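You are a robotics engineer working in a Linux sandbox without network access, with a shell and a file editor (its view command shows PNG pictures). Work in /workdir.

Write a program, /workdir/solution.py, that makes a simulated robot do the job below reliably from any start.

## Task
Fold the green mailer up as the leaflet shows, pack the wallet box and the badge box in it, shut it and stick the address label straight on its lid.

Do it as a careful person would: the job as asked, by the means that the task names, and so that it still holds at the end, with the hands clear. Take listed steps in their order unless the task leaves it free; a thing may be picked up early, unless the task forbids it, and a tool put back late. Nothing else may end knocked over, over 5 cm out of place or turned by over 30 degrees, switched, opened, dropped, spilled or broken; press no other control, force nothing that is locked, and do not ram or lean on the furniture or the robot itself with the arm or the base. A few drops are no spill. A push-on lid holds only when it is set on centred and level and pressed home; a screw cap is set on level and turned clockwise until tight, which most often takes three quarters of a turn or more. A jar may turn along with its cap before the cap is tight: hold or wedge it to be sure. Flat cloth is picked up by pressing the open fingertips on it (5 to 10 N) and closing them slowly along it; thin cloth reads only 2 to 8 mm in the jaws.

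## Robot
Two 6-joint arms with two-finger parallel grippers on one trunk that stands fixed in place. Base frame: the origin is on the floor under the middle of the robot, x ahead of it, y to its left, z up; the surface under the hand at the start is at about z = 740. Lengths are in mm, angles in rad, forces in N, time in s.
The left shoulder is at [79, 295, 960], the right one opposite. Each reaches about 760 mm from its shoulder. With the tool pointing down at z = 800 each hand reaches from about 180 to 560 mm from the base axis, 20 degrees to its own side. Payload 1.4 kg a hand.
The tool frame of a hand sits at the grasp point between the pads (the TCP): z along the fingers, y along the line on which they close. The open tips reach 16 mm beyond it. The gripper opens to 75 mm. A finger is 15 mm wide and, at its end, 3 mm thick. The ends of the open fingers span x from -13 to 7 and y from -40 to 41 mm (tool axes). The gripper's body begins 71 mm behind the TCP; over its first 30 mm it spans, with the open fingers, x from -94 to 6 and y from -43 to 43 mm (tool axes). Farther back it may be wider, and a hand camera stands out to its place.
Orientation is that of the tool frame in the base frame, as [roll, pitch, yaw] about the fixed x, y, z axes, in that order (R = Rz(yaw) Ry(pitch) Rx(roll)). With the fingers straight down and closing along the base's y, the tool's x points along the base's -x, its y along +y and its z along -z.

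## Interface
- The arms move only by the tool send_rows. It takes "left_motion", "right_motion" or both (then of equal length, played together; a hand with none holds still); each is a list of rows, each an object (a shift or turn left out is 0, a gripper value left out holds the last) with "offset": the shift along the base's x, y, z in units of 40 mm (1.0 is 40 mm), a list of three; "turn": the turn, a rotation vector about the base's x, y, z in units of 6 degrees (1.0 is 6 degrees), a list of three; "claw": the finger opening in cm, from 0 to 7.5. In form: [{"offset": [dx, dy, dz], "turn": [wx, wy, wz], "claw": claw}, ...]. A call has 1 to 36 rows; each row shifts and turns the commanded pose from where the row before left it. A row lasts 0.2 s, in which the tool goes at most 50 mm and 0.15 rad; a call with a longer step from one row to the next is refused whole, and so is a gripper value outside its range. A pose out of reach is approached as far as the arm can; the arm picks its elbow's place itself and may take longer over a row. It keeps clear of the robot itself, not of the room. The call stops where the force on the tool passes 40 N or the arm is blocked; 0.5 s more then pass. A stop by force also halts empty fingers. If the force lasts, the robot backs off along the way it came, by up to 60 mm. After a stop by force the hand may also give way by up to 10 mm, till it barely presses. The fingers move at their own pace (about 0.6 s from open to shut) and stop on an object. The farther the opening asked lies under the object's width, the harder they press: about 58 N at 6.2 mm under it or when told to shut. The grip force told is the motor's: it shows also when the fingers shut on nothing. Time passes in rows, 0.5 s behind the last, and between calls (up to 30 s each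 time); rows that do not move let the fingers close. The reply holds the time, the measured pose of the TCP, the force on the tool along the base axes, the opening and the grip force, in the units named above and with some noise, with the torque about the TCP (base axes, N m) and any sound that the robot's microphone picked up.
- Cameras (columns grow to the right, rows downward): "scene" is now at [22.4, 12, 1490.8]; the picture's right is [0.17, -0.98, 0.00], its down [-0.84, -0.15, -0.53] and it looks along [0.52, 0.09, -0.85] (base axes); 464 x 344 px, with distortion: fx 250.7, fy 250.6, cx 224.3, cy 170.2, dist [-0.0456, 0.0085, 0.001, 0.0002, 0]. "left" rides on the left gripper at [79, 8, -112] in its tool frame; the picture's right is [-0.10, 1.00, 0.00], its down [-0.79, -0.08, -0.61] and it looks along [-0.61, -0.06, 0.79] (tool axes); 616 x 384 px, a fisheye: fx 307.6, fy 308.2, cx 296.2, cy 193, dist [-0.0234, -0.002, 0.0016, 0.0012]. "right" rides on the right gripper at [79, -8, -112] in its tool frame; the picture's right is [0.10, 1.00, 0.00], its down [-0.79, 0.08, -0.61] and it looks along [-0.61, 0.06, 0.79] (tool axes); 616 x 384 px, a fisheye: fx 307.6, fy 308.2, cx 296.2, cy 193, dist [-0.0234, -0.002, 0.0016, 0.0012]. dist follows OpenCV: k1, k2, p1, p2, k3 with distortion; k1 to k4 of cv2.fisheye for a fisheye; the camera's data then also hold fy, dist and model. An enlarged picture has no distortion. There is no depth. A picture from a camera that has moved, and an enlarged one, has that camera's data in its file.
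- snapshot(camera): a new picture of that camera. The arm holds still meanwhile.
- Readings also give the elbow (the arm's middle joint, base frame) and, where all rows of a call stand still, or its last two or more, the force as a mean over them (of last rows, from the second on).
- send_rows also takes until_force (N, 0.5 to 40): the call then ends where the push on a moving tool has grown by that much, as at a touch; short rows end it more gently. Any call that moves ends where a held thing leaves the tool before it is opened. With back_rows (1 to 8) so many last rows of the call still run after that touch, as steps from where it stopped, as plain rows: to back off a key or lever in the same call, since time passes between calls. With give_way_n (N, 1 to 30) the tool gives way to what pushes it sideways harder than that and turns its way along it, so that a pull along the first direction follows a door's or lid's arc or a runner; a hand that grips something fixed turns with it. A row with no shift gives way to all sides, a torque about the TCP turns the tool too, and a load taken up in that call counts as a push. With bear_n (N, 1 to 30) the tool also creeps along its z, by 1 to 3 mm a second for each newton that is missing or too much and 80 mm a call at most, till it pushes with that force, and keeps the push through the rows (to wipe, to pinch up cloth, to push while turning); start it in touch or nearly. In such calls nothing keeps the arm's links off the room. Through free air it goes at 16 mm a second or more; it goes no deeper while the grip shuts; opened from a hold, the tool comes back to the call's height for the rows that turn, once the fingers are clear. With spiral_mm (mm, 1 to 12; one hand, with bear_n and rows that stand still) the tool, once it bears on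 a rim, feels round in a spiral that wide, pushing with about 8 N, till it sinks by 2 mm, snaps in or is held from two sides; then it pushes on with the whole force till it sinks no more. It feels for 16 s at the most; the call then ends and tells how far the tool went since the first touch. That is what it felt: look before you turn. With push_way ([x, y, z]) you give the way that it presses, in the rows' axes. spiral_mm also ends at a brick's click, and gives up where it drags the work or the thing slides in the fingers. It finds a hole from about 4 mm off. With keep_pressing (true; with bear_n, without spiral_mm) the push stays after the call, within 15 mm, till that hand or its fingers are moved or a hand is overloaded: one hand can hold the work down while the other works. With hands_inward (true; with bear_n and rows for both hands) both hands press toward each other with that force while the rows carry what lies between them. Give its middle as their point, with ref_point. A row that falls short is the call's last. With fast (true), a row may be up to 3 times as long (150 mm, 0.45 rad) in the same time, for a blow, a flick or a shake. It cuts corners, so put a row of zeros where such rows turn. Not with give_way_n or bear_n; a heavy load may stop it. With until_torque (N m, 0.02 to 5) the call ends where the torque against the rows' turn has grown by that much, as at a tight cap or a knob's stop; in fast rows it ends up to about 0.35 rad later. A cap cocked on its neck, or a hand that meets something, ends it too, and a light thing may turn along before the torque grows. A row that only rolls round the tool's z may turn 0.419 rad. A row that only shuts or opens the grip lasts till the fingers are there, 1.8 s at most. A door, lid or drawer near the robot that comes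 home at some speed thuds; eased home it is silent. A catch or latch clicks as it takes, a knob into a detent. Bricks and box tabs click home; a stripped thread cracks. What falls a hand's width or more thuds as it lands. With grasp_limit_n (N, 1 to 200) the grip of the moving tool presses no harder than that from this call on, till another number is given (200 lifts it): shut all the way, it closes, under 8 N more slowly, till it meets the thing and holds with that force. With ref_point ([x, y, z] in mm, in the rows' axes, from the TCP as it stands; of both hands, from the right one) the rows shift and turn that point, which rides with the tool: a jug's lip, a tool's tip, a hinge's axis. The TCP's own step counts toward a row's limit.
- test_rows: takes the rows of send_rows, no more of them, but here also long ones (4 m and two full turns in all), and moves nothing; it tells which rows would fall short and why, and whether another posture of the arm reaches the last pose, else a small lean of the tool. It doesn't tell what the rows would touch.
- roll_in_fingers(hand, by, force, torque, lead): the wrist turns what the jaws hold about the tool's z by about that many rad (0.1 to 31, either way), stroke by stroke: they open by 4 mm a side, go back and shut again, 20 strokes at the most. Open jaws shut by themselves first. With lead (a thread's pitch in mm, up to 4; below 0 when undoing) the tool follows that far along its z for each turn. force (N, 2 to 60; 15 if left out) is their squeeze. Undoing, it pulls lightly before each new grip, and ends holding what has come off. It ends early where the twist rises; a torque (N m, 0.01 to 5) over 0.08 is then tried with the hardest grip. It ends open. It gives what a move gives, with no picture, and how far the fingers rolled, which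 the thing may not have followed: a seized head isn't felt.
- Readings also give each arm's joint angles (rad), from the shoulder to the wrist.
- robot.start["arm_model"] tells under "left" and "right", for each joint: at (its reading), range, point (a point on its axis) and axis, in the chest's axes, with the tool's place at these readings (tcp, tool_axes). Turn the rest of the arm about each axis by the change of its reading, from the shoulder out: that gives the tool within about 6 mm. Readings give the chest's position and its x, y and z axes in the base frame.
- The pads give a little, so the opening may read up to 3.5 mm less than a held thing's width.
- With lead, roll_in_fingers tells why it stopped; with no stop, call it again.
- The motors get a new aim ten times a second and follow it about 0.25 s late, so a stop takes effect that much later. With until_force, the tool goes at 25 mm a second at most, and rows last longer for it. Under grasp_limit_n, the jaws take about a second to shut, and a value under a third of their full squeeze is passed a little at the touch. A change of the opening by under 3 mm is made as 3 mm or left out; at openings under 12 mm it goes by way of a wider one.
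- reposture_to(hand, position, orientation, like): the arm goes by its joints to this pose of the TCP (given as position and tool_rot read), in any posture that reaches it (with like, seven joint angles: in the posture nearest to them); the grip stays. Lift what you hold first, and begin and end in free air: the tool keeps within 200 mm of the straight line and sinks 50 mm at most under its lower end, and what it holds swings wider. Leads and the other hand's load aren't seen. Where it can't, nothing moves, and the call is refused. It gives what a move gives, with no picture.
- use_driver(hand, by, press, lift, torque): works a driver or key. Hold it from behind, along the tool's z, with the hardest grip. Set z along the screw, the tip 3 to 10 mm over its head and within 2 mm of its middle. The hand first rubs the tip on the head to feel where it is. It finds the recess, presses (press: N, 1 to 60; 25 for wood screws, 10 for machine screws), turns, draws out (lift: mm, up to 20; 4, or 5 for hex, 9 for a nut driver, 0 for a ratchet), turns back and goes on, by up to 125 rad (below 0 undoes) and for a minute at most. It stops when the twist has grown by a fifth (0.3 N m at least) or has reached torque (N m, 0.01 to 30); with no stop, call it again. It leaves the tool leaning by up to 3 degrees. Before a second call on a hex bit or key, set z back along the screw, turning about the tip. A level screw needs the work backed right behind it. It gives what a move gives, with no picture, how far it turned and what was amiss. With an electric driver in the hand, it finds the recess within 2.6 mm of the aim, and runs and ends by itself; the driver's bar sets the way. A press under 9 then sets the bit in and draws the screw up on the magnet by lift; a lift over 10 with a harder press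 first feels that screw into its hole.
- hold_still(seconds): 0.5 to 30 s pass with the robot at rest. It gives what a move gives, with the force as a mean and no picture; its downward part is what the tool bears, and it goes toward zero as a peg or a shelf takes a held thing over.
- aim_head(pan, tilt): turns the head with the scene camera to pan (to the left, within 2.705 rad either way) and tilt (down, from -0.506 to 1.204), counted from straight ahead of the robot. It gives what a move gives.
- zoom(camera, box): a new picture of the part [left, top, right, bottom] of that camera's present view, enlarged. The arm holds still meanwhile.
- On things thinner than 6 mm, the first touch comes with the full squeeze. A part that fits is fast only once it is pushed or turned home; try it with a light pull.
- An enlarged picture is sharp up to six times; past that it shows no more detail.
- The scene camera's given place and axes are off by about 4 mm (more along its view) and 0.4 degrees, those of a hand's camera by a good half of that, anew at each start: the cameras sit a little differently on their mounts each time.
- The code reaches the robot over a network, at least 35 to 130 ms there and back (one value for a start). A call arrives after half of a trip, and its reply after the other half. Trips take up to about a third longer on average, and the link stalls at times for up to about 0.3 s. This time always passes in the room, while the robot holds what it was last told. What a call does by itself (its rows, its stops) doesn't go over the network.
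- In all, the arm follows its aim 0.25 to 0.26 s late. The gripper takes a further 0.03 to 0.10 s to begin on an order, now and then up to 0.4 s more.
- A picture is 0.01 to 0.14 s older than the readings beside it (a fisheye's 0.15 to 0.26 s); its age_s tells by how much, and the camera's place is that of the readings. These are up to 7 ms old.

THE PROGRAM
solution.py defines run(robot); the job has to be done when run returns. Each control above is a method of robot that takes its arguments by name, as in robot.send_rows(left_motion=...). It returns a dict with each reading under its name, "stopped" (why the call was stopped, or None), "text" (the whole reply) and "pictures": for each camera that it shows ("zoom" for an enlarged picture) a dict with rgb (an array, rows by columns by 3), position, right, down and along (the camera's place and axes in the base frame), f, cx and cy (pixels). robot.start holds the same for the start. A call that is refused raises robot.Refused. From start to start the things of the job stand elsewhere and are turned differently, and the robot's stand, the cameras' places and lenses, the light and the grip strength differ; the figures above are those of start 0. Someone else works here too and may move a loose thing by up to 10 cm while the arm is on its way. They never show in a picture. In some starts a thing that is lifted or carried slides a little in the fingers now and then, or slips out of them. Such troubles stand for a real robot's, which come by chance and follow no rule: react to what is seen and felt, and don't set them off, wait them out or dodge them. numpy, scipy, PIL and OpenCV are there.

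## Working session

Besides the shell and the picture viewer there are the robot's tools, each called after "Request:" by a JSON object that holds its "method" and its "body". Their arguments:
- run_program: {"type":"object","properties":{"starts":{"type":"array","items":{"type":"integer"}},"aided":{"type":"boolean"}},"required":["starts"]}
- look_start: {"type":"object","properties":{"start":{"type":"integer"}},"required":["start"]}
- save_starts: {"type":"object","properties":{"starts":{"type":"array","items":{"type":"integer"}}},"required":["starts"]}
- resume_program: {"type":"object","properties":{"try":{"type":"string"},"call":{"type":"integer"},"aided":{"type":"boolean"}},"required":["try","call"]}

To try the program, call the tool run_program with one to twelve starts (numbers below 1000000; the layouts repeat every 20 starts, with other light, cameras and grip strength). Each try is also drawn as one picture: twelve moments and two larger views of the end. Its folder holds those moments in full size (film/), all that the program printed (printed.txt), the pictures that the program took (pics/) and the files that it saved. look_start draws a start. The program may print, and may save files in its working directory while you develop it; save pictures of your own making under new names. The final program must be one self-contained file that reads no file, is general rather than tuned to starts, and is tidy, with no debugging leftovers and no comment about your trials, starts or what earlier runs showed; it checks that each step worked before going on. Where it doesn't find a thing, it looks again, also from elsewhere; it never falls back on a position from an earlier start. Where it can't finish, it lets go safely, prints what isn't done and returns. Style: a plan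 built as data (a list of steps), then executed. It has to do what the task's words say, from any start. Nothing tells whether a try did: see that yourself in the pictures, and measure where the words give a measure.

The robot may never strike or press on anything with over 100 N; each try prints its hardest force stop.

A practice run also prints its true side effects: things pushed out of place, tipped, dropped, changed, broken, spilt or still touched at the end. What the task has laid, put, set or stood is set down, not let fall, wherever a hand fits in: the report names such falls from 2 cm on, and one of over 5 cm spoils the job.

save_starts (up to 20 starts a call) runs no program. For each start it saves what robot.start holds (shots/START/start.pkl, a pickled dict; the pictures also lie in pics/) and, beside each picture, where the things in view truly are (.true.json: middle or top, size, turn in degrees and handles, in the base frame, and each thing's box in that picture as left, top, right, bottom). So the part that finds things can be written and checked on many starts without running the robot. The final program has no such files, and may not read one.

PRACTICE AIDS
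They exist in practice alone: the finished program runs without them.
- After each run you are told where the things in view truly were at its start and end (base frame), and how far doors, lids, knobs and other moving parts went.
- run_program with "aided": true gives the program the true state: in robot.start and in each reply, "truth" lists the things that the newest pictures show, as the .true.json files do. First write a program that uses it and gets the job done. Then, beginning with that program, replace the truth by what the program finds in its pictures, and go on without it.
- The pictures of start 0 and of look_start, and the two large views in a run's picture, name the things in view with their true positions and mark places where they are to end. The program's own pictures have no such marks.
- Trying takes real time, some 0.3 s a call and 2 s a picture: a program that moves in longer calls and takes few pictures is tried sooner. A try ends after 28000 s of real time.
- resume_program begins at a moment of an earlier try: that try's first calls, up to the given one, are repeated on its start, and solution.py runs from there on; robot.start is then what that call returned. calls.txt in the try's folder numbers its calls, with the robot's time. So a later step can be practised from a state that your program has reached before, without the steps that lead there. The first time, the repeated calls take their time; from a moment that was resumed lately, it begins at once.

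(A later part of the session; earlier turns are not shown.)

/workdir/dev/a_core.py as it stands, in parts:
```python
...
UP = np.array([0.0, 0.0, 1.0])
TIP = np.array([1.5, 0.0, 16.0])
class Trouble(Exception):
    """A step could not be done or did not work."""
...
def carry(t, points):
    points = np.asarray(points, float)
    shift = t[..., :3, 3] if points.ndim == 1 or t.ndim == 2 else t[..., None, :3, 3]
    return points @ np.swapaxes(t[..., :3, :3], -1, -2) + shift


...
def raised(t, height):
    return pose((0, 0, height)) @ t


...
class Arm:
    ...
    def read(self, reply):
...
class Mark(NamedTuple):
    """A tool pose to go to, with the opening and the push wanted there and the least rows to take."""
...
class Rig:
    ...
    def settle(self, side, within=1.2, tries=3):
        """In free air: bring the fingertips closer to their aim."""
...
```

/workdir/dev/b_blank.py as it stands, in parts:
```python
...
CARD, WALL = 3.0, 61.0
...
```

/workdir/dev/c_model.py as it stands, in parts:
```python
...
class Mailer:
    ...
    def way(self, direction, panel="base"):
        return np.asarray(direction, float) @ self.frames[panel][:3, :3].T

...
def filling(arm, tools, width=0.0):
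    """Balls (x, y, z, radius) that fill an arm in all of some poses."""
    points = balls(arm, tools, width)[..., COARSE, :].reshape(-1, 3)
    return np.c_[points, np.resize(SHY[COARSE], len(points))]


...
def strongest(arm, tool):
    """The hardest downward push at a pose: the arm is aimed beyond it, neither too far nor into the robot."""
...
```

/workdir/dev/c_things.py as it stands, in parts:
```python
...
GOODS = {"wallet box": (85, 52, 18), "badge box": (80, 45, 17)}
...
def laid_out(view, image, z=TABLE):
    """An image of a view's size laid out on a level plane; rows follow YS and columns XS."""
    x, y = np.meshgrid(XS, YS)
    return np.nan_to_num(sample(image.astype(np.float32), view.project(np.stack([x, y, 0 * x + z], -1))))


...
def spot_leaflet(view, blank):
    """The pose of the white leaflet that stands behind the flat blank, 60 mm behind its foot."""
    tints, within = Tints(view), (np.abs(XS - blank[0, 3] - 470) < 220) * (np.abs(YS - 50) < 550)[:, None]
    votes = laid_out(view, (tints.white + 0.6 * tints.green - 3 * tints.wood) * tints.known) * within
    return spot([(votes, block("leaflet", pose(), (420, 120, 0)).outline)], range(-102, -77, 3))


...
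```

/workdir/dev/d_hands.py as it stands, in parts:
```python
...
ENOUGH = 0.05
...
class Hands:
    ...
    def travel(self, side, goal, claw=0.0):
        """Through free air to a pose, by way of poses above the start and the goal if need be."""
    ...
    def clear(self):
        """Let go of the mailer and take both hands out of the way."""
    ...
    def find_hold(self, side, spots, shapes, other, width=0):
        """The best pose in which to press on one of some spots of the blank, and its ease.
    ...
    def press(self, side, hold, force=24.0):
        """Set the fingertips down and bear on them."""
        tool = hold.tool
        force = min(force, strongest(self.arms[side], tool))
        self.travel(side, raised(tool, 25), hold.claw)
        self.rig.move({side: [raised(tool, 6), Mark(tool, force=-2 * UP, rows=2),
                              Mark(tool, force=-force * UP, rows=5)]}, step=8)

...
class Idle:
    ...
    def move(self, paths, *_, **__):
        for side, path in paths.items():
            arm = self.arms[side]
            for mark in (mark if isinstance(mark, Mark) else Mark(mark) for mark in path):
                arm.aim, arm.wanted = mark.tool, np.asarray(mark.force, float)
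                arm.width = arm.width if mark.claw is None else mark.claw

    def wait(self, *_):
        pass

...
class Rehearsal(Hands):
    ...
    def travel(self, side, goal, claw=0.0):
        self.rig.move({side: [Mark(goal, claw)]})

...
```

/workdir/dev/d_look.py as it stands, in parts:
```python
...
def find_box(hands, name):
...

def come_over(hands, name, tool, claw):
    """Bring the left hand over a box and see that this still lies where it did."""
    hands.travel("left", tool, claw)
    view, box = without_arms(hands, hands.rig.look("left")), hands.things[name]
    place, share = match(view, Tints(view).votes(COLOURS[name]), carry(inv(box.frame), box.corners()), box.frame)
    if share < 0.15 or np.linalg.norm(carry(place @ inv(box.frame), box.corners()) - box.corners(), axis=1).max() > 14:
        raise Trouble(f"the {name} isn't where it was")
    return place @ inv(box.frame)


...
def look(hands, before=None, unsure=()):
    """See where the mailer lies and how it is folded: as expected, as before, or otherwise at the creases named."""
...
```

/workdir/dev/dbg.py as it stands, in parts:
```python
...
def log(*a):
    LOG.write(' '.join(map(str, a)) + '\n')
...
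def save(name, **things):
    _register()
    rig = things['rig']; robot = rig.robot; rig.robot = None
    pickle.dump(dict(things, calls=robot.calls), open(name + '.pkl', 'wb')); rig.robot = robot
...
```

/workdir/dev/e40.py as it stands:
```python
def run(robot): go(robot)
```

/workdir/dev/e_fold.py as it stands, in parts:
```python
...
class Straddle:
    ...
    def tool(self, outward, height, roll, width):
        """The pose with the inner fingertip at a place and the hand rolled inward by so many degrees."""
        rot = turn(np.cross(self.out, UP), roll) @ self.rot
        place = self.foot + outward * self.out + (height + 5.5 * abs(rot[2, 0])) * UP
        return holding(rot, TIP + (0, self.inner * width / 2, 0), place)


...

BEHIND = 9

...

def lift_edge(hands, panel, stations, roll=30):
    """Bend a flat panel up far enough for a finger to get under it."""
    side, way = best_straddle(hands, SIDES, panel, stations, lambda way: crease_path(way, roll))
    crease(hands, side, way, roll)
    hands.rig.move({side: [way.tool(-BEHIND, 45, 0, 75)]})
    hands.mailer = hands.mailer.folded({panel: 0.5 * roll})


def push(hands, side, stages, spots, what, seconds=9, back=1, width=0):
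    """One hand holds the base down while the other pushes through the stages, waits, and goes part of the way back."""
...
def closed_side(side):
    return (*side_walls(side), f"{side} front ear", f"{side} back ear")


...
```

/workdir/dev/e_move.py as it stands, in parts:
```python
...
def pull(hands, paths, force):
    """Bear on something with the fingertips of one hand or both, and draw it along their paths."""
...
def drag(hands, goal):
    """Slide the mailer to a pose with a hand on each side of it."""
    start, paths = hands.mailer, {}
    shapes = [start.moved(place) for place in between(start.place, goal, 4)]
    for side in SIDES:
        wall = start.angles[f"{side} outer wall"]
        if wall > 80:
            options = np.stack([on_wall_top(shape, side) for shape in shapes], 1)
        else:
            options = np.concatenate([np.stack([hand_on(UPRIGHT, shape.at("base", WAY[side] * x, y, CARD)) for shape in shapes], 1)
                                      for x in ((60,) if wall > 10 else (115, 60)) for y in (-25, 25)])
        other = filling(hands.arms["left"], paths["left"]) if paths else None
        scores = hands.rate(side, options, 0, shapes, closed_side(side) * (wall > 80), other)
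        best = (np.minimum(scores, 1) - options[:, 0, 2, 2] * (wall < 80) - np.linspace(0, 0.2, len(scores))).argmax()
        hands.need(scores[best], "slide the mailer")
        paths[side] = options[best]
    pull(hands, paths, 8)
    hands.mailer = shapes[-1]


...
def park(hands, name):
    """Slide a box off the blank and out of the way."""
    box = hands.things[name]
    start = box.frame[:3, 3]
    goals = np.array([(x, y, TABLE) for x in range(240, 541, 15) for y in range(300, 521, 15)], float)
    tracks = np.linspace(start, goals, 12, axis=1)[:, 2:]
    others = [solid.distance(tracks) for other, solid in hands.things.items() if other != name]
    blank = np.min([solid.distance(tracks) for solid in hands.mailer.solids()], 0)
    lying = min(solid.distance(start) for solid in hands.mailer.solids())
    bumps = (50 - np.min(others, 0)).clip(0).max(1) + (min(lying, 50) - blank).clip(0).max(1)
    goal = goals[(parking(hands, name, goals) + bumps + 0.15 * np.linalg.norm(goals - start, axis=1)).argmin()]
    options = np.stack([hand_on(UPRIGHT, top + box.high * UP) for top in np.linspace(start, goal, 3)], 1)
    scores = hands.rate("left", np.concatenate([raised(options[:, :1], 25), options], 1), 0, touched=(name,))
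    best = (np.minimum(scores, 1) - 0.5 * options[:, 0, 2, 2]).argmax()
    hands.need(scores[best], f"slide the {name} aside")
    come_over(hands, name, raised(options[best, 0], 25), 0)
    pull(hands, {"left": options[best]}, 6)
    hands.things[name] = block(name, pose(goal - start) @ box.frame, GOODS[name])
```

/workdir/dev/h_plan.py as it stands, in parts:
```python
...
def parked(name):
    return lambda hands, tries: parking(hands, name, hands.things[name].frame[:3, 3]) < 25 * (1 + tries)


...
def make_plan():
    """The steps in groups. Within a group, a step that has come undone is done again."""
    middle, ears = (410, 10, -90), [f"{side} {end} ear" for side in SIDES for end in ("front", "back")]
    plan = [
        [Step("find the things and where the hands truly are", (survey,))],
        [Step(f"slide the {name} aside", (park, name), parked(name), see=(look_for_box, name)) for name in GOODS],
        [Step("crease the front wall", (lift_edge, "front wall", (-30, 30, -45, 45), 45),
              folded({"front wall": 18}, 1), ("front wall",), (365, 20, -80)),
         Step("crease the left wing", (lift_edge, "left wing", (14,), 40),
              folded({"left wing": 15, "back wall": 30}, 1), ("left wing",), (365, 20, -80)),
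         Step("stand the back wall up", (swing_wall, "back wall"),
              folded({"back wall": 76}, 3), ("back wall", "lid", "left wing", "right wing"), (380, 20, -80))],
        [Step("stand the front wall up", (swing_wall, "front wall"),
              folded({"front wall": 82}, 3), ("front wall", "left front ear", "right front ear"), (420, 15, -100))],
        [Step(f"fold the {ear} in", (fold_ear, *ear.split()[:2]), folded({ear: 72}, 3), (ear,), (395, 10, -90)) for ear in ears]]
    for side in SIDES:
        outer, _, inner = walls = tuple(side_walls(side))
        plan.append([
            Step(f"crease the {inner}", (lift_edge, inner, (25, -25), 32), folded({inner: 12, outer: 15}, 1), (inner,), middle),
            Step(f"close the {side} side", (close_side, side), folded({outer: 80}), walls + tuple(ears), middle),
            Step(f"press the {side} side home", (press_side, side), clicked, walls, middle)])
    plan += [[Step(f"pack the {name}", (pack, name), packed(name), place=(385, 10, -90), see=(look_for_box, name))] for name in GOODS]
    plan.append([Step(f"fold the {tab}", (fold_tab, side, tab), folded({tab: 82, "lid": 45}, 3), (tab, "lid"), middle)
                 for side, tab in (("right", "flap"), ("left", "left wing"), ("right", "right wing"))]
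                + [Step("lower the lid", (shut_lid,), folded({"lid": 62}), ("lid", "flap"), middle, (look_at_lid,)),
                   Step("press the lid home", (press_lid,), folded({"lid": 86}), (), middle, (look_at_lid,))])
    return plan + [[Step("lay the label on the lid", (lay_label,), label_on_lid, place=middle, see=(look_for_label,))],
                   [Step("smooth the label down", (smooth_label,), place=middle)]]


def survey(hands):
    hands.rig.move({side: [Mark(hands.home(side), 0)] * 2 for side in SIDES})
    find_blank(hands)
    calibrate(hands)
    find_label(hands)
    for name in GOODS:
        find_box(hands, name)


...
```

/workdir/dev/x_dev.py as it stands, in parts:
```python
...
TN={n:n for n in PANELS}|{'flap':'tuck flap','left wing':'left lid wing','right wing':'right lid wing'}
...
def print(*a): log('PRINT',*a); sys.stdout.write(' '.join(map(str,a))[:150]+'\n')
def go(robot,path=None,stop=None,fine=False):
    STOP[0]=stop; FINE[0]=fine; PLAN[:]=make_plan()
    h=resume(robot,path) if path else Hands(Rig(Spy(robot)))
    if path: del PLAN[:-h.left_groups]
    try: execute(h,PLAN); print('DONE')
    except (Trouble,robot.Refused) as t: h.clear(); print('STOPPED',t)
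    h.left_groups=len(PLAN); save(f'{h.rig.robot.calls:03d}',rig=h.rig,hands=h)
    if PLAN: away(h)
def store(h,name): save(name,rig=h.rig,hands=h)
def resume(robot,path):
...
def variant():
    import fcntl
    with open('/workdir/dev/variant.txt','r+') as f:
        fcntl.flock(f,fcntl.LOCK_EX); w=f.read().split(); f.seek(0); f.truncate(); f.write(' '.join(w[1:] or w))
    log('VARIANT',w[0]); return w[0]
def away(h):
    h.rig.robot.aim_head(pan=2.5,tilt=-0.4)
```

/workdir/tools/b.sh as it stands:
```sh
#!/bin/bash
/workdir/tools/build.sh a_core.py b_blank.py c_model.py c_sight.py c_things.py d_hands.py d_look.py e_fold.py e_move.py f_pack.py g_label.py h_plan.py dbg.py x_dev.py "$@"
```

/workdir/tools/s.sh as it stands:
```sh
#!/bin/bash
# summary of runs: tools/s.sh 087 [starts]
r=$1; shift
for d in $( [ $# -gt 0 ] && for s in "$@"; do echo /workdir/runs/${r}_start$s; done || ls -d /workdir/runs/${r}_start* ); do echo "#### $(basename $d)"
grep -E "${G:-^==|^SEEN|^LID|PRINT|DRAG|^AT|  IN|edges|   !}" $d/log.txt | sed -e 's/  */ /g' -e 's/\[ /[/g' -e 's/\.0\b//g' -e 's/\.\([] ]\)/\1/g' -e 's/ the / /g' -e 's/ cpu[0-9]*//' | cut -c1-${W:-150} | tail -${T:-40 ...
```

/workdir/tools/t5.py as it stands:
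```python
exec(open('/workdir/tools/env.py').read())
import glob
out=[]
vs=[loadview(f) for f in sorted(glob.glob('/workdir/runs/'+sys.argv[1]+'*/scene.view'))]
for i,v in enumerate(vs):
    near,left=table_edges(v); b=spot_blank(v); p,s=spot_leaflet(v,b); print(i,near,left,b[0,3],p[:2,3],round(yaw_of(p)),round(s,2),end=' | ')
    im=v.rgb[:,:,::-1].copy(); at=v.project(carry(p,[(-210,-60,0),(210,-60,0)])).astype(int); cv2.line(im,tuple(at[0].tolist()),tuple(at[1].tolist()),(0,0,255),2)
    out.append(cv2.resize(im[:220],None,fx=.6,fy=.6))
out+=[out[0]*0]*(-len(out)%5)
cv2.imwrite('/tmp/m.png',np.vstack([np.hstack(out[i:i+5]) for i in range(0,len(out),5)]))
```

View /tmp/m.png

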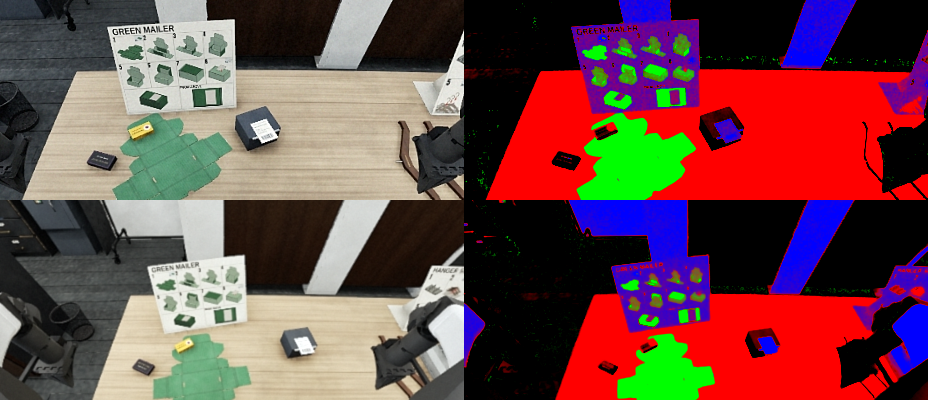

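```bash
cd /workdir && python3 - <<'E'
s=open('dev/c_things.py').read()
s=s.replace('''    votes = laid_out(view, (tints.white + 0.6 * tints.green - 3 * tints.wood) * tints.known) * within
''','''    paper = np.minimum(4 * tints.white + tints.green, 1)
    votes = laid_out(view, (paper - 3 * (1 - paper) * tints.wood) * tints.known) * within
''')
open('dev/c_things.py','w').write(s)
s=open('dev/e_move.py').read()
s=s.replace("closed_side(side) * (wall > 80), other","closed_side(side) if wall > 80 else (), other")
open('dev/e_move.py','w').write(s)
s=open('dev/x_dev.py').read()
s=s.replace("    h.left_groups=len(PLAN); save(f'{h.rig.robot.calls:03d}',rig=h.rig,hands=h)\n    if PLAN","    except Exception as e: log(traceback.format_exc()); print('CRASH',repr(e))\n    h.left_groups=len(PLAN); save(f'{h.rig.robot.calls:03d}x',rig=h.rig,hands=h)\n    if PLAN")
open('dev/x_dev.py','w').write(s)
s=open('tools/s.sh').read()
s=s.replace("$d/printed.txt | tail -6","$d/log.txt >/dev/null && grep -B7 'PRINT CRASH' $d/log.txt | grep -v '[~^][~^]'")
open('tools/s.sh','w').write(s)
E
tools/b.sh e40.py >/dev/null;python3 tools/t5.py '08[6-9]'; echo;  sed -n '/^== 60/,/^== 135/p' runs/089_start5/log.txt | grep -v "settl\|lift_" | cut -c1-110; sed -n '/^== 47/,/^== 61/p' runs/089_start8/log.txt | grep -v "settl\|lift_" | cut -c1-110
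```

```text
0 248.0 610.0 420.0 [776. 190.] -93 0.9 | 1 192.0 550.0 308.0 [652. -66.] -90 0.85 | 2 188.0 442.0 260.0 [640. -94.] -90 0.87 | 3 200.0 550.0 336.0 [732.   6.] -87 0.85 | 4 256.0 658.0 460.0 [784. 166.] -87 0.86 | 5 248.0 554.0 400.0 [772. 110.] -78 0.84 | 6 200.0 550.0 336.0 [732.   6.] -87 0.85 | 7 252.0 650.0 456.0 [780. 166.] -87 0.86 | 
== 60 crease the front wall t0 cpu17
  need get under the front wall 1.14
62 creas l -30,-84,13 m0,4,-1 f0,0,-1 w75 
65 creas l -29,-78,2 m-1,-2,2 f0,2,-19 w74 
66 creas l -29,-75,0 m-1,-1,3 f0,2,-18 w69 
67 creas l -29,-76,0 m-1,0,2 f0,3,-19 w69 
68 creas l -28,-76,0 m-2,1,2 f0,3,-18 w64 FW=0 M=[336,63,741]-57
69 creas l -28,-43,0 m-2,-22,26 f1,1,-13 w0 M=[337,64,742]-57
71 creas l -31,-78,10 m1,-2,0 f0,0,0 w75 
SEEN  [335.  62.] -58 [337.0, 64.0, 742.0] -57.0 fit 3,3
== 74 crease the front wall t0 cpu25
  need get under the front wall 1.26
76 creas l -31,-84,13 m1,4,-2 f0,0,-2 w75 
79 creas l -27,-78,2 m-3,-2,2 f0,2,-19 w74 M=[337,64,741]-57
80 creas l -27,-75,0 m-3,-1,3 f0,2,-18 w68 
81 creas l -26,-75,0 m-4,-1,2 f0,3,-18 w68 M=[338,64,741]-57
82 creas l -26,-75,0 m-4,0,2 f0,3,-18 w63 FW=0 M=[340,66,741]-57
83 creas l -26,-50,6 m-4,-15,19 f1,2,-14 w19 FW=6 M=[343,67,742]-57
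85 creas l -31,-79,11 m1,-1,-1 f0,0,0 w75 M=[344,68,742]-58
SEEN  [342.  66.] -58 [344.0, 68.0, 742.0] -58.0 fit 3,3
== 88 crease the front wall t0 cpu34
  need get under the front wall 1.5
90 creas l -32,-83,13 m2,3,-2 f0,0,-1 w75 
93 creas l -30,-80,1 m0,0,2 f1,2,-19 w74 M=[344,68,741]-58
94 creas l -29,-77,0 m-1,1,3 f1,2,-18 w62 FW=7 M=[345,69,741]-58
95 creas l -29,-76,0 m-1,0,2 f1,2,-19 w58 M=[348,70,742]-58
96 creas l -29,-62,19 m-1,-1,5 f1,3,-18 w54 FW=53 M=[351,72,741]-58
98 creas l -30,-80,11 m0,0,-1 f0,0,0 w75 FW=28 M=[351,72,742]-58
SEEN FW=27? [350.  69.] -58 [351.0, 72.0, 742.0] -58.0 fit 3,3
== 101 crease the left wing t0 cpu43
  need get under the left wing 1.5
103 creas l -100,172,15 m0,2,-1 f0,1,-2 w75 
104 creas l -103,164,2 m3,10,4 f3,2,-21 w74 
105 creas l -95,164,1 m4,10,4 f3,2,-20 w54 LLW=1
106 creas l -99,164,2 m7,10,3 f3,1,-17 w46 LLW=2
107 creas l -98,163,1 m6,11,4 f3,2,-21 w53 M=[352,68,742]-58
108 creas l -99,162,1 m7,12,2 f4,1,-19 w45 M=[352,69,742]-57
109 creas l -98,161,1 m7,13,2 f4,3,-24 w45 M=[353,70,742]-57
110 creas l -100,161,0 m8,13,2 f5,3,-26 w43 M=[353,69,742]-58
PRINT Trying to crease the left wing: the fingertip doesn't find the edge of the card.
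111 clear l -103,140,42 m1,1,-2 f0,0,0 w43 
SEEN  [351.  66.] -58 [353.0, 69.0, 742.0] -58.0 fit 3
== 113 crease the left wing t0 cpu47
  need get under the left wing 1.5
115 creas l -101,173,15 m1,1,0 f0,1,-1 w75 
116 creas l -104,166,2 m4,8,4 f3,2,-21 w74 
117 creas l -95,165,1 m3,9,4 f2,2,-18 w55 LLW=0 M=[352,69,742]-58
118 creas l -95,166,1 m3,8,4 f3,0,-16 w55 
119 creas l -71,166,4 m-13,8,19 f2,1,-14 w5 LLW=15 M=[353,67,742]-58
121 creas l -101,173,13 m1,1,0 f0,0,0 w75 LLW=12
SEEN LW=9(13) [351.  64.] -58 [353.0, 67.0, 742.0] -58.0 fit 3,3
== 124 crease the left wing t0 cpu56
  need get under the left wing 1.5
126 creas l -99,174,15 m-1,0,0 f0,1,-1 w75 
127 creas l -103,166,2 m3,8,4 f3,2,-20 w74 
128 creas l -95,166,1 m3,8,4 f2,2,-19 w52 LLW=14 M=[352,67,742]-58
129 creas l -96,166,1 m4,8,4 f3,0,-16 w49 M=[353,67,742]-58
130 creas l -86,167,17 m4,7,3 f3,1,-17 w42 LLW=59 M=[352,67,742]-58
132 creas l -101,175,14 m1,-1,-2 f0,0,0 w75 LLW=32 M=[353,65,742]-58
SEEN LW=33 [351.  63.] -59 [353.0, 65.0, 742.0] -58.0 fit 3,3
== 135 stand the back wall up t0 cpu64
== 47 crease the front wall t0 cpu11
  need get under the front wall 1.4
49 creas l -31,-84,12 m1,4,0 f0,0,-1 w75 
52 creas l -36,-79,4 m6,-1,0 f0,2,-21 w74 
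53 creas l -36,-76,4 m6,0,0 f0,2,-18 w66 FW=0 M=[445,151,741]-49
54 creas l -36,-77,4 m6,1,0 f0,2,-16 w66 M=[444,151,742]-49
55 creas l -35,-75,4 m5,1,-1 f0,2,-17 w62 M=[447,153,741]-49
56 creas l -33,-63,24 m3,-2,2 f1,3,-17 w58 FW=48
58 creas l -32,-81,10 m2,1,1 f0,0,0 w74 FW=24 M=[449,153,742]-48 RBE=0 ROW=0
SEEN FW=26 [450. 155.] -48 [449.0, 153.0, 742.0] -48.0 fit 3,3
== 61 crease the left wing t0 cpu20
```

```bash
cd /workdir && sed -n 1,60p dev/c_model.py; sed -n '/def move/,/for first in/p' dev/a_core.py; ls runs/089_start5/*.pkl runs/089_start8/*.pkl runs/089_start10/*.pkl
```

```text
# ---------------------------------------------------------------- the mailer in space

def mailer_panels():
    """Each panel's parent, outline on the flat blank, and a point on and the way across its crease."""
    def box(x0, x1, y0, y1):
        return [(x0, y0), (x1, y0), (x1, y1), (x0, y1)]

    panels = {
        "base": (None, box(-83.1, 83.1, -51.5, 51.5), (0, 0), (0, 1)),
        "front wall": ("base", box(-80, 80, -110.3, -51.5), (0, -51.5), (0, -1)),
        "back wall": ("base", box(-80, 80, 51.5, 111), (0, 51.5), (0, 1)),
        "lid": ("back wall", box(-72, 72, 111, 210.5), (0, 111), (0, 1)),
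        "flap": ("lid", [(-67.5, 210.5), (67.5, 210.5), (67.5, 248), (61, 258), (50, 262), (-50, 262), (-61, 258),
                         (-67.5, 248)], (0, 210.5), (0, 1))}
    ear = [(79.8, 54.5), (127.3, 55.5), (127.3, 92.7), (102.5, 107), (79.8, 108.4)]
    right_half = {
        "front ear": ("front wall", [(x, -y) for x, y in ear[::-1]], (79.8, -80)),
        "back ear": ("back wall", ear, (79.8, 80)),
        "outer wall": ("base", box(83.1, 142.3, -52.7, 52.7), (83.1, 0)),
        "wall top": ("outer wall", box(142.3, 149.1, -50, 50), (142.3, 0)),
        "inner wall": ("wall top", [(149.1, -48.5), (206, -45.7), (206, 45.7), (149.1, 48.5)], (149.1, 0)),
        "wing": ("lid", [(71.5, 113), (86, 116), (100, 126), (121.7, 155), (121.7, 185.3), (71.5, 203)], (71.5, 160))}
    for side, way in (("left", -1), ("right", 1)):
        for name, (parent, outline, (x, y)) in right_half.items():
            panels[f"{side} {name}"] = (parent if parent in panels else f"{side} {parent}",
                                        [(way * a, b) for a, b in outline[::way]], (way * x, y), (way, 0))
    return {name: (parent, np.array(outline, float), np.array([*at, CARD / 2]), np.array([*out, 0.0]))
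            for name, (parent, outline, at, out) in panels.items()}


PANELS = mailer_panels()
WAY = {"left": -1, "right": 1}


class Solid:
    """A convex outline with a thickness: from low to high along the z of its frame."""

    def __init__(self, name, frame, outline, low, high):
        self.name, self.frame, self.outline, self.low, self.high = name, frame, np.array(outline, float), low, high
        edges = np.roll(self.outline, -1, 0) - self.outline
        normals = np.c_[unit(edges[:, ::-1] * (1, -1)), np.zeros(len(edges))]
        planes = np.vstack([normals, UP]) @ frame[:3, :3].T
        offsets = np.r_[(normals[:, :2] * self.outline).sum(1), (low + high) / 2] + planes @ frame[:3, 3]
        self.planes, self.offsets = planes.astype(np.float32), offsets.astype(np.float32)[:, None]

    def corners(self):
        return carry(self.frame, [(x, y, z) for z in (self.low, self.high) for x, y in self.outline])

    def distance(self, points):
        """How far points lie outside it (roughly, near its corners)."""
        d = self.planes @ np.reshape(points, (-1, 3)).T - self.offsets
        aside, over = d[:-1].max(0), np.abs(d[-1]) - (self.high - self.low) / 2
        outside = np.sqrt(np.maximum(aside, 0) ** 2 + np.maximum(over, 0) ** 2)
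        return (outside + np.minimum(np.maximum(aside, over), 0)).reshape(np.shape(points)[:-1])


def block(name, frame, size, low=0.0):
    x, y = size[0] / 2, size[1] / 2
    def move(self, paths, step=30.0, slips=0, **options):
        """Take each named hand through its marks, at most step mm a row; the hands reach their marks together.

        A call ends where something slides out of the jaws; so many slips are part of the move, which then goes on."""
        paths = {side: [mark if isinstance(mark, Mark) else Mark(mark) for mark in path]
                 for side, path in paths.items()}
        rows, states, heading_for = {side: [] for side in paths}, {side: [] for side in paths}, []
        for index, marks in enumerate(zip(*paths.values())):
            legs = [(self.arms[side], mark) for side, mark in zip(paths, marks)]
            shifts = [gap(arm.aim @ pose(TIP), mark.tool @ pose(TIP)) for arm, mark in legs]
            count = max(max(np.linalg.norm(d[:3]) / step, np.linalg.norm(d[3:]) / min(0.11, step / 150), mark.rows)
                        for d, (_, mark) in zip(shifts, legs))
            shares = np.linspace(0, 1, int(np.ceil(count)) + 1)[1:]
            heading_for += [index] * len(shares)
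            for d, (arm, mark) in zip(shifts, legs):
                tip, force, claw = arm.aim @ pose(TIP), arm.wanted, arm.claw
                for share in shares:
                    row = arm.row(nudged(tip, d * share) @ pose(-TIP), force + (mark.force - force) * share)
                    if mark.claw is not None:
                        arm.claw = claw + (mark.claw - claw) * (share if mark.gradual else 1)
                        row["claw"] = arm.claw / 10
                    rows[arm.side].append(row)
                    states[arm.side].append((arm.command, arm.aim, arm.aim_q, arm.wanted))
        for first in range(0, len(heading_for), 36):
runs/089_start10/038.pkl
runs/089_start10/049.pkl
runs/089_start10/078.pkl
runs/089_start5/038.pkl
runs/089_start5/049.pkl
runs/089_start5/060.pkl
runs/089_start5/074.pkl
runs/089_start5/088.pkl
runs/089_start5/101.pkl
runs/089_start5/113.pkl
runs/089_start5/124.pkl
runs/089_start5/135.pkl
runs/089_start8/035.pkl
runs/089_start8/047.pkl
runs/089_start8/061.pkl
```

```bash
cd /workdir && cat > dev/e41.py <<'E'
def tips(h,side,way,tag):
    a=h.arms[side]; T=a.tool(); o=[]
    for s in (1,-1):
        p=carry(T,TIP+(0,s*way.inner*a.width/2,0))-way.foot; o+=[p@way.out,p[2]-5.5*abs(T[2,0])]
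    R=h.rig.robot; t=R.truth.get(TN[PAN[0]],{})
    log(R.calls,tag,'in %.1f,%.1f out %.1f,%.1f'%(o[0],o[1],o[2]-way.reach,o[3]),'w%.0f'%a.width,'f%.0f'%(a.push()@way.out),'g%.0f'%R.last[side+'_finger_force'],t.get('now') if t.get('call')==R.calls else '?')
    return o[2]-way.reach
PAN=[0]
def crease(hands, side, way, roll=30):
    rig, arm = hands.rig, hands.arms[side]
    bear = -min(20, strongest(arm, way.tool(-BEHIND, CARD, 0, 75))) * UP - 2 * way.out
    log('lean',np.degrees(np.arccos(-way.rot[2,2])).round(),bear.round())
    def set_at(tilt, width, claw=None, rows=1, force=bear):
        return Mark(way.tool(-6, CARD, tilt, width), claw, force, rows)
    wide=min(way.reach+17,75)
    above = way.tool(-6, CARD + 8, 6, wide)
    hands.travel(side, raised(above, 20), claw=wide)
    rig.move({side: [above]}, step=8)
    rig.settle(side, 2.5, 2)
    rig.move({side: [set_at(6, wide, rows=2, force=-3 * UP)]}, step=8); tips(hands,side,way,'touch')
    rig.move({side: [set_at(6, wide, rows=4)]}, step=8); tips(hands,side,way,'bear')
    for tilt in np.arange(4.5, -8, -1.5):
        rig.move({side: [set_at(tilt + 1.5, wide, wide, 3), set_at(tilt, wide, rows=2), set_at(tilt, way.reach + 5, way.reach - 7, 8)]}, grasp_limit_n=5)
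        if tips(hands,side,way,f't{tilt}')>-7: break
    else: raise Trouble('no edge')
    w=way.reach+6
    rig.move({side: [set_at(tilt , w+5, w+5, 3), set_at(tilt-2, w+5, rows=2)]}); tips(hands,side,way,'deep')
    rig.move({side: [set_at(tilt-2, w, 0,8)]},grasp_limit_n=6); tips(hands,side,way,'grip')
    w=arm.width
    for r in (tilt+2,tilt+6,tilt+12):
        rig.move({side: [set_at(r, w, rows=3)]}, step=8, slips=2); tips(hands,side,way,f'r{r}')
    rig.move({side: [set_at(r, w) for r in np.linspace(18,roll,4)]}, step=8, slips=2); tips(hands,side,way,'end')
    rig.move({side: [Mark(arm.aim, 75, -12 * UP), set_at(roll, 75, rows=2, force=0 * UP)]
              + [way.tool(-BEHIND, CARD + 7, r, 75) for r in np.linspace(roll, 0, 4)]}, step=15)
def run(robot):
    h=resume(robot,open('/workdir/dev/variant.txt').read().strip())
    for p,st,roll in (('left wing',(14,),40),('right wing',(14,),40),('left inner wall',(25,-25),32),('right inner wall',(25,-25),32),('front wall',(-30,30,-45,45),45)):
        PAN[0]=p; log('==',p)
        try: lift_edge(h,p,st,roll)
        except Trouble as t: log(t)
        h.clear(); look(h,None,(p,))
    away(h)
E
echo 089_start5/060 > dev/variant.txt; tools/b.sh e41.py
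```

```text
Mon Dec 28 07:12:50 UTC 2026
```

Request:
{"method": "resume_program", "body": {"try": "089_start5", "call": 60, "aided": true}}

```text
start 5: the program ran to its end; ended at 330 s after 93 calls; force stops 0; side effects: none; picture: runs/090_start5/film.png
truly, at the start (base frame, mm): green mailer middle [334.0, 62.0, 741.0], turned -57.0 degrees; wallet box middle [323.0, 293.0, 749.0], turned 141.0 degrees; green mailer inside top [338.0, 64.0, 743.0], turned -57.0 degrees; badge box middle [627.0, 306.0, 748.0], turned -71.0 degrees; address label middle [329.0, -351.0, 815.0], turned -79.0 degrees; green mailer left back ear middle [346.0, 191.0, 741.0], turned to 0.0 degrees (shut 90.0, open 0.0); green mailer left lid wing middle [420.0, 227.0, 741.0], turned to 0.0 degrees (shut 90.0, open 0.0); green mailer left outer wall middle [274.0, 158.0, 741.0], turned to -0.0 degrees (shut 90.0, open 0.0); green mailer left wall top middle [256.0, 185.0, 741.0], turned to -0.0 degrees (shut 90.0, open 0.0); green mailer back wall middle [403.0, 106.0, 741.0], turned to -0.0 degrees (shut 90.0, open 0.0); green mailer left inner wall middle [239.0, 212.0, 741.0], turned to -0.0 degrees (shut 90.0, open 0.0); green mailer right front ear middle [322.0, -67.0, 741.0], turned to -0.0 degrees (shut 90.0, open 0.0); green mailer front wall middle [266.0, 19.0, 741.0], turned to 0.0 degrees (shut 90.0, open 0.0); green mailer lid middle [470.0, 149.0, 741.0], turned to -0.0 degrees (shut 90.0, open 0.0); green mailer right outer wall middle [395.0, -33.0, 741.0], turned to -0.0 degrees (shut 90.0, open 0.0); green mailer left front ear middle [212.0, 106.0, 741.0], turned to -0.0 degrees (shut 90.0, open 0.0)
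truly, at the end (base frame, mm): green mailer middle [326.0, 77.0, 742.0], turned -56.0 degrees; wallet box middle [321.0, 394.0, 749.0], turned 141.0 degrees; green mailer inside top [329.0, 79.0, 743.0], turned -56.0 degrees; badge box middle [501.0, 395.0, 748.0], turned -71.0 degrees; address label middle [329.0, -351.0, 815.0], turned -79.0 degrees; label feeder middle [369.0, -343.0, 777.0], turned -79.0 degrees; green mailer left inner wall middle [226.0, 224.0, 746.0], turned to 9.3 degrees (shut 90.0, open 0.0); green mailer left lid wing middle [407.0, 244.0, 748.0], turned to 17.2 degrees (shut 90.0, open 0.0); green mailer left wall top middle [244.0, 198.0, 742.0], turned to -0.5 degrees (shut 90.0, open 0.0); green mailer left back ear middle [334.0, 207.0, 742.0], turned to 0.2 degrees (shut 90.0, open 0.0); green mailer left outer wall middle [263.0, 171.0, 742.0], turned to 0.2 degrees (shut 90.0, open 0.0); green mailer left front ear middle [204.0, 118.0, 750.0], turned to 0.0 degrees (shut 90.0, open 0.0); hanger bar middle [425.0, -746.0, 746.0], turned 180.0 degrees; green mailer lid middle [459.0, 167.0, 742.0], turned to -0.0 degrees (shut 90.0, open 0.0); green mailer back wall middle [393.0, 123.0, 742.0], turned to 0.0 degrees (shut 90.0, open 0.0); green mailer tuck flap middle [521.0, 209.0, 742.0], turned to 0.1 degrees (shut 90.0, open 0.0)
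truly, parts that move: green mailer left back ear turns from 90 (shut) to 0 (open) degrees: 0 at the start, 0 to 0.2 on the way, 0.2 at the end; green mailer left lid wing turns from 90 (shut) to 0 (open) degrees: 0 at the start, 0 to 43.7 on the way, 17.2 at the end; green mailer left outer wall turns from 90 (shut) to 0 (open) degrees: -0 at the start, -0.1 to 0.2 on the way, 0.2 at the end; green mailer left wall top turns from 90 (shut) to 0 (open) degrees: -0 at the start, -0.6 to 0.5 on the way, -0.5 at the end; green mailer back wall turns from 90 (shut) to 0 (open) degrees: -0 at the start, -0 to 0.1 on the way, 0 at the end; green mailer left inner wall turns from 90 (shut) to 0 (open) degrees: -0 at the start, -0.4 to 34.6 on the way, 9.3 at the end; green mailer right front ear turns from 90 (shut) to 0 (open) degrees: -0 at the start, -0 to -0 on the way, 0 at the end; green mailer front wall turns from 90 (shut) to 0 (open) degrees: 0 at the start, 0 to 16.8 on the way, 16.8 at the end
```

```bash
cd /workdir && grep -v "creas\|settl\|lift_\|need" runs/090*/log.txt | cut -c1-110
```

```text
== left wing
lean 30.0 [  1.  -2. -20.]
64 touch in -2.4,1.4 out 13.8,9.5 w67 f-0 g0 0.0
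65 bear in -3.7,-0.7 out 12.0,6.3 w66 f-2 g0 0.1
66 t4.5 in -2.2,-0.9 out -9.9,1.4 w43 f-1 g0 0.1
67 t3.0 in -1.7,-0.9 out -8.2,0.5 w44 f-1 g0 0.3
68 t1.5 in 1.5,-0.9 out 1.2,0.8 w50 f-2 g14 2.8
69 deep in 1.1,-0.3 out 11.4,-0.1 w60 f-3 g0 1.4
70 grip in 3.6,-1.0 out 1.4,-1.2 w48 f-2 g6 2.1
71 r3.5 in 3.1,-0.9 out 0.7,3.1 w48 f-2 g6 7.2
72 r7.5 in 2.9,-1.0 out 0.2,6.2 w48 f-2 g5 11.0
73 r13.5 in 2.6,-0.3 out -1.5,11.7 w48 f-2 g5 17.2
74 end in 1.3,1.5 out -15.8,29.8 w44 f-2 g15 43.7
SEEN LW=15 [332.  60.] -57 [334.0, 62.0, 742.0] -57.0 fit 3
== right wing
lean 20.0 [ -1.   2. -20.]
82 touch in -7.8,1.9 out 8.9,8.5 w67 f1 g0 0.0
83 bear in -12.8,-3.2 out 3.3,2.0 w67 f-1 g0 0.1
84 t4.5 in -12.1,-3.0 out -19.4,-2.1 w43 f-1 g0 0.1
85 t3.0 in -10.9,-2.3 out -18.5,-2.3 w43 f-1 g0 0.1
86 t1.5 in -8.7,-2.8 out -7.7,-3.0 w51 f-2 g6 1.5
87 t0.0 in -9.7,-2.7 out -8.8,-4.6 w51 f-1 g5 1.9
88 t-1.5 in -8.8,-2.9 out -7.6,-5.7 w52 f-2 g5 1.4
89 t-3.0 in -3.0,-2.5 out -7.1,-5.2 w46 f-2 g13 0.0
90 t-4.5 in 4.1,-1.2 out -2.7,-3.8 w44 f-2 g4 0.0
91 deep in -9.0,1.9 out 1.5,-5.0 w61 f-2 g0 0.1
92 grip in 12.5,-2.0 out -9.3,-4.3 w28 f-2 g13 -0.0
93 r-2.5 in 14.2,-2.8 out -17.8,-2.6 w18 f-3 g0 -0.0
94 r1.5 in 15.7,-3.0 out -34.5,-3.0 w0 f-3 g14 -0.0
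95 r7.5 in 14.7,-3.2 out -35.5,-3.2 w0 f-3 g15 -0.0
   ! 96 ['stopped in row 13 (left hand): the arm was blocked; the commanded pose is now the measured one']
a move was stopped in row 13 (left hand): the arm was blocked; the commanded pose is now the measured one
97 clear l 38,149,26 m11,4,12 f0,0,2 w0 M=[321,75,742]-55
98 trave l -378,153,210 m9,3,10 f4,-1,13 w0 
SEEN  [319.  73.] -55 [321.0, 75.0, 742.0] -55.0 fit 3
== left inner wall
lean 20.0 [  1.  -2. -20.]
104 touch in -6.5,2.7 out 10.1,10.0 w74 f-0 g0 0.0
105 bear in -7.4,-0.0 out 8.8,6.2 w73 f-3 g0 0.0
106 t4.5 in -5.6,0.0 out -12.9,1.7 w50 f-2 g0 0.0
107 t3.0 in -6.1,-0.1 out -13.4,0.8 w50 f-2 g0 -0.4
108 t1.5 in -4.3,0.3 out -1.7,0.9 w60 f-3 g11 1.9
109 deep in -6.2,0.5 out 4.1,-1.0 w67 f-3 g0 1.1
110 grip in -0.5,0.1 out -4.3,-1.0 w53 f-3 g8 2.4
111 r3.5 in -1.0,0.6 out -5.0,4.4 w53 f-3 g7 7.6
112 r7.5 in -1.4,0.6 out -5.7,7.8 w53 f-3 g8 11.1
113 r13.5 in -2.3,0.7 out -7.7,13.4 w53 f-3 g8 16.9
114 end in -4.6,0.9 out -16.4,28.4 w53 f-2 g8 34.6
SEEN LIW=9 [321.  70.] -56 [323.0, 72.0, 742.0] -56.0 fit 3
== right inner wall
lean 0.0 [ -1.   2. -20.]
122 touch in -7.0,0.4 out 9.9,8.3 w74 f0 g0 0.0
123 bear in -8.8,-2.6 out 8.0,3.1 w74 f-0 g0 0.0
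124 t4.5 in -8.4,-2.4 out -15.1,-2.3 w50 f-1 g0 -0.4
125 t3.0 in -5.8,-2.4 out -3.2,-2.2 w60 f-1 g13 1.5
126 deep in -7.2,-2.7 out 3.1,-4.1 w67 f-1 g0 1.3
127 grip in -5.1,-2.6 out -5.1,-4.4 w57 f-1 g6 2.2
128 r5.0 in -5.1,-2.2 out -5.1,0.4 w57 f-0 g6 6.1
129 r9.0 in -5.6,-2.2 out -6.3,4.7 w57 f-0 g5 10.5
130 r15.0 in -6.0,-1.8 out -7.6,10.3 w57 f-0 g4 15.0
131 end in -5.7,-1.1 out -16.2,25.3 w53 f-1 g8 33.2
SEEN RIW=15? [319.  73.] -57 [321.0, 75.0, 742.0] -56.0 fit 3
== front wall
lean 0.0 [  2.   1. -20.]
138 touch in -4.5,2.6 out 10.8,10.5 w75 f0 g0 0.0
139 bear in -5.3,0.9 out 9.5,7.1 w74 f-1 g0 0.0
140 t4.5 in -4.5,0.7 out -12.8,2.0 w51 f-1 g0 0.0
141 t3.0 in -4.7,0.8 out -12.9,1.1 w51 f-1 g0 0.0
142 t1.5 in -6.5,0.9 out -2.3,-0.0 w63 f-1 g7 0.1
143 deep in -7.3,0.7 out 3.3,-1.8 w69 f-1 g0 0.1
144 grip in -5.6,0.7 out -2.1,-1.7 w62 f-1 g7 0.2
145 r3.5 in -6.1,0.9 out -2.6,2.5 w62 f-0 g6 4.3
146 r7.5 in -6.8,1.0 out -3.8,7.1 w62 f-1 g6 9.0
147 r13.5 in -7.2,0.7 out -5.4,12.5 w62 f-1 g4 14.9
148 end in -5.9,0.0 out -43.9,18.1 w28 f-1 g0 16.8
SEEN FW=15? [324.  75.] -56 [326.0, 77.0, 742.0] -56.0 fit 3
```

```bash
cd /workdir && python3 - <<'E'
import re
s=open('dev/e_fold.py').read()
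a=s.index('BEHIND = 9'); b=s.index('def lift_edge')
s=s[:a]+'''BEHIND = 7


def crease_path(way, roll):
    return [Mark(way.tool(-BEHIND, CARD + up, r, 70), 70) for up, r in ((30, 6), (0, -2), (0, roll / 2), (0, roll), (30, roll))]


def crease(hands, side, way, roll):
    """Press behind the crease with one fingertip, feel for the panel's edge with the other and roll it up.

    A first short stroke lifts the edge off the table, so that it lies well within the jaws for the second."""
    rig, arm = hands.rig, hands.arms[side]
    bear = -min(20, strongest(arm, way.tool(-BEHIND, CARD, 0, 75))) * UP - 2 * way.out
    wide, tight = min(way.reach + 18, 75), way.reach - 12

    def set_at(tilt, width, claw=None, rows=1, force=bear):
        return Mark(way.tool(-BEHIND, CARD, tilt, width), claw, force, rows)

    def set_down():
        rig.move({side: [way.tool(-BEHIND, CARD + 8, 6, wide)]}, step=12)
        rig.settle(side, 2.5, 2)
        rig.move({side: [set_at(6, wide, rows=2, force=-3 * UP), set_at(6, wide, rows=4)]}, step=8)

    def catches(tilt):
        rig.move({side: [set_at(tilt + 2, wide, wide, 3), set_at(tilt, wide, rows=2),
                         set_at(tilt, way.reach + 5, tight, 9)]}, slips=1, grasp_limit_n=5)
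        return arm.width > tight + 3

    def roll_up(tilt, angle, seconds):
        width = arm.width
        rig.move({side: [set_at(r, width) for r in np.linspace(tilt, angle, 5)]}, step=7, slips=1, grasp_limit_n=6)
        rig.wait(seconds)
        rig.move({side: [Mark(arm.aim, 75, -12 * UP), set_at(angle, 75, rows=2, force=0 * UP)]
                  + [Mark(way.tool(-BEHIND, CARD + 8, r, wide), wide) for r in np.linspace(angle, 6, 4)]}, step=15, slips=1)

    hands.travel(side, way.tool(-BEHIND, CARD + 28, 6, wide), wide)
    set_down()
    tilt = next((tilt for tilt in np.arange(3.5, -6, -1.5) if catches(tilt)), None)
    if tilt is None or not catches(tilt - 2):
        raise Trouble("the fingertip doesn't find the edge of the card")
    roll_up(tilt - 2, 20, 2)
    set_down()
    if catches(tilt):
        roll_up(tilt, roll, 7)


'''+s[b:]
s=s.replace("def lift_edge(hands, panel, stations, roll=30):","def lift_edge(hands, panel, stations, roll):")
s=s.replace("way.tool(-BEHIND, 45, 0, 75)","way.tool(-BEHIND, 45, 6, 75)")
open('dev/e_fold.py','w').write(s)
s=open('dev/e_move.py').read()
s=s.replace('''    come_over(hands, name, raised(options[best, 0], 25), 0)
    pull(hands, {"left": options[best]}, 6)
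''','''    come_over(hands, name, raised(options[best, 0], 25), 0)
    hold, room = hands.find_hold("right", [(x, 0) for x in (40, 110, 170)], [], filling(hands.arms["left"], options[best]), 66)
    if lying < 40 and room > ENOUGH:
        hands.press("right", hold)
    pull(hands, {"left": options[best]}, 6)
''')
open('dev/e_move.py','w').write(s)
s=open('dev/d_look.py').read()
s=s.replace('''def come_over(''','''def find_boxes(hands):
    for name in GOODS:
        find_box(hands, name)


def come_over(''')
open('dev/d_look.py','w').write(s)
s=open('dev/h_plan.py').read()
s=s.replace("parked(name), see=(look_for_box, name))","parked(name), see=(find_boxes,))")
s=s.replace('''    for name in GOODS:
        find_box(hands, name)
''','''    find_boxes(hands)
''')
open('dev/h_plan.py','w').write(s)
E
tools/b.sh e40.py; cat tools/full.py
```

```text
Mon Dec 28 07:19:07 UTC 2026
NEAR=[248,200,188,188,188,200,200,200,256,184,244,196,292,192,288,196,248,200,192,188]
LEFT=[610,614,442,606,554,542,498,574,658,538,554,506,490,550,594,486,498,566,550,502]
def come_over(*a): return np.eye(4)
def full(n,upto=99):
    l=LAY[n]; L,F=feeder(n); rng=np.random.default_rng(n)
    th={'feeder':F,'leaflet':block('leaflet',flat(max(NEAR[n]+390,l[3]+297)+60,l[4],-90),(430,120,290))}
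    for k,p in zip(GOODS,(l[6:8],l[8:10])): th[k]=block(k,flat(*p,rng.uniform(0,180)),GOODS[k])
    h=H(*l[3:6],{},th); h.near=NEAR[n]; h.left=LEFT[n]; h.label=L; out=[]; t=time.time()
    def go(f,*a):
        r=Rehearsal(h,h.mailer.place); s=r.room_for(f,*a); return r,s
    for i,(w,s) in enumerate(STEPS.items()):
        if i==0 or i>upto: continue
        for rep in range(2 if 'stand' in w else 1):
            if 'slide' in w and s.done(h,0): out.append('-'); continue
            if rep and s.done(h,0): continue
            if s.place:
                r,_=go(make_room,s.place,*s.act); p=r.mailer.place
                if np.linalg.norm(gap(p,h.mailer.place))>0.01: out.append(f'>({p[0,3]:.0f},{p[1,3]:.0f},{yaw_of(p):.0f}|{r.room:.1f}|{clearance(h,between(h.mailer.place,p,6)).min():.0f})'); h.mailer=r.mailer
            r,sc=go(*s.act); out.append(short(w)[:1].lower()+short(w)[2:]+f'{int(10*sc)}'+'!!'*bool(sc<0.3))
            if 'slide' in w: h.things=r.things; out.append(str(h.things[s.act[1]].frame[:2,3].astype(int)))
            if 'pack' in w: h.floor+=18; h.things.pop(s.act[1])
            if 'press the lid' in w: h.floor=WALL
            if 'lay the' in w: h.label=h.mailer.place@ON_LID
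            a=dict(AFTER.get(w,{}))
            if 'stand' in w: a[s.act[1]]=r.mailer.angles[s.act[1]]*0.97
            h.mailer=h.mailer.folded(a)
    print(n,' '.join(out),f'{time.time()-t:.0f}s',flush=True)
```

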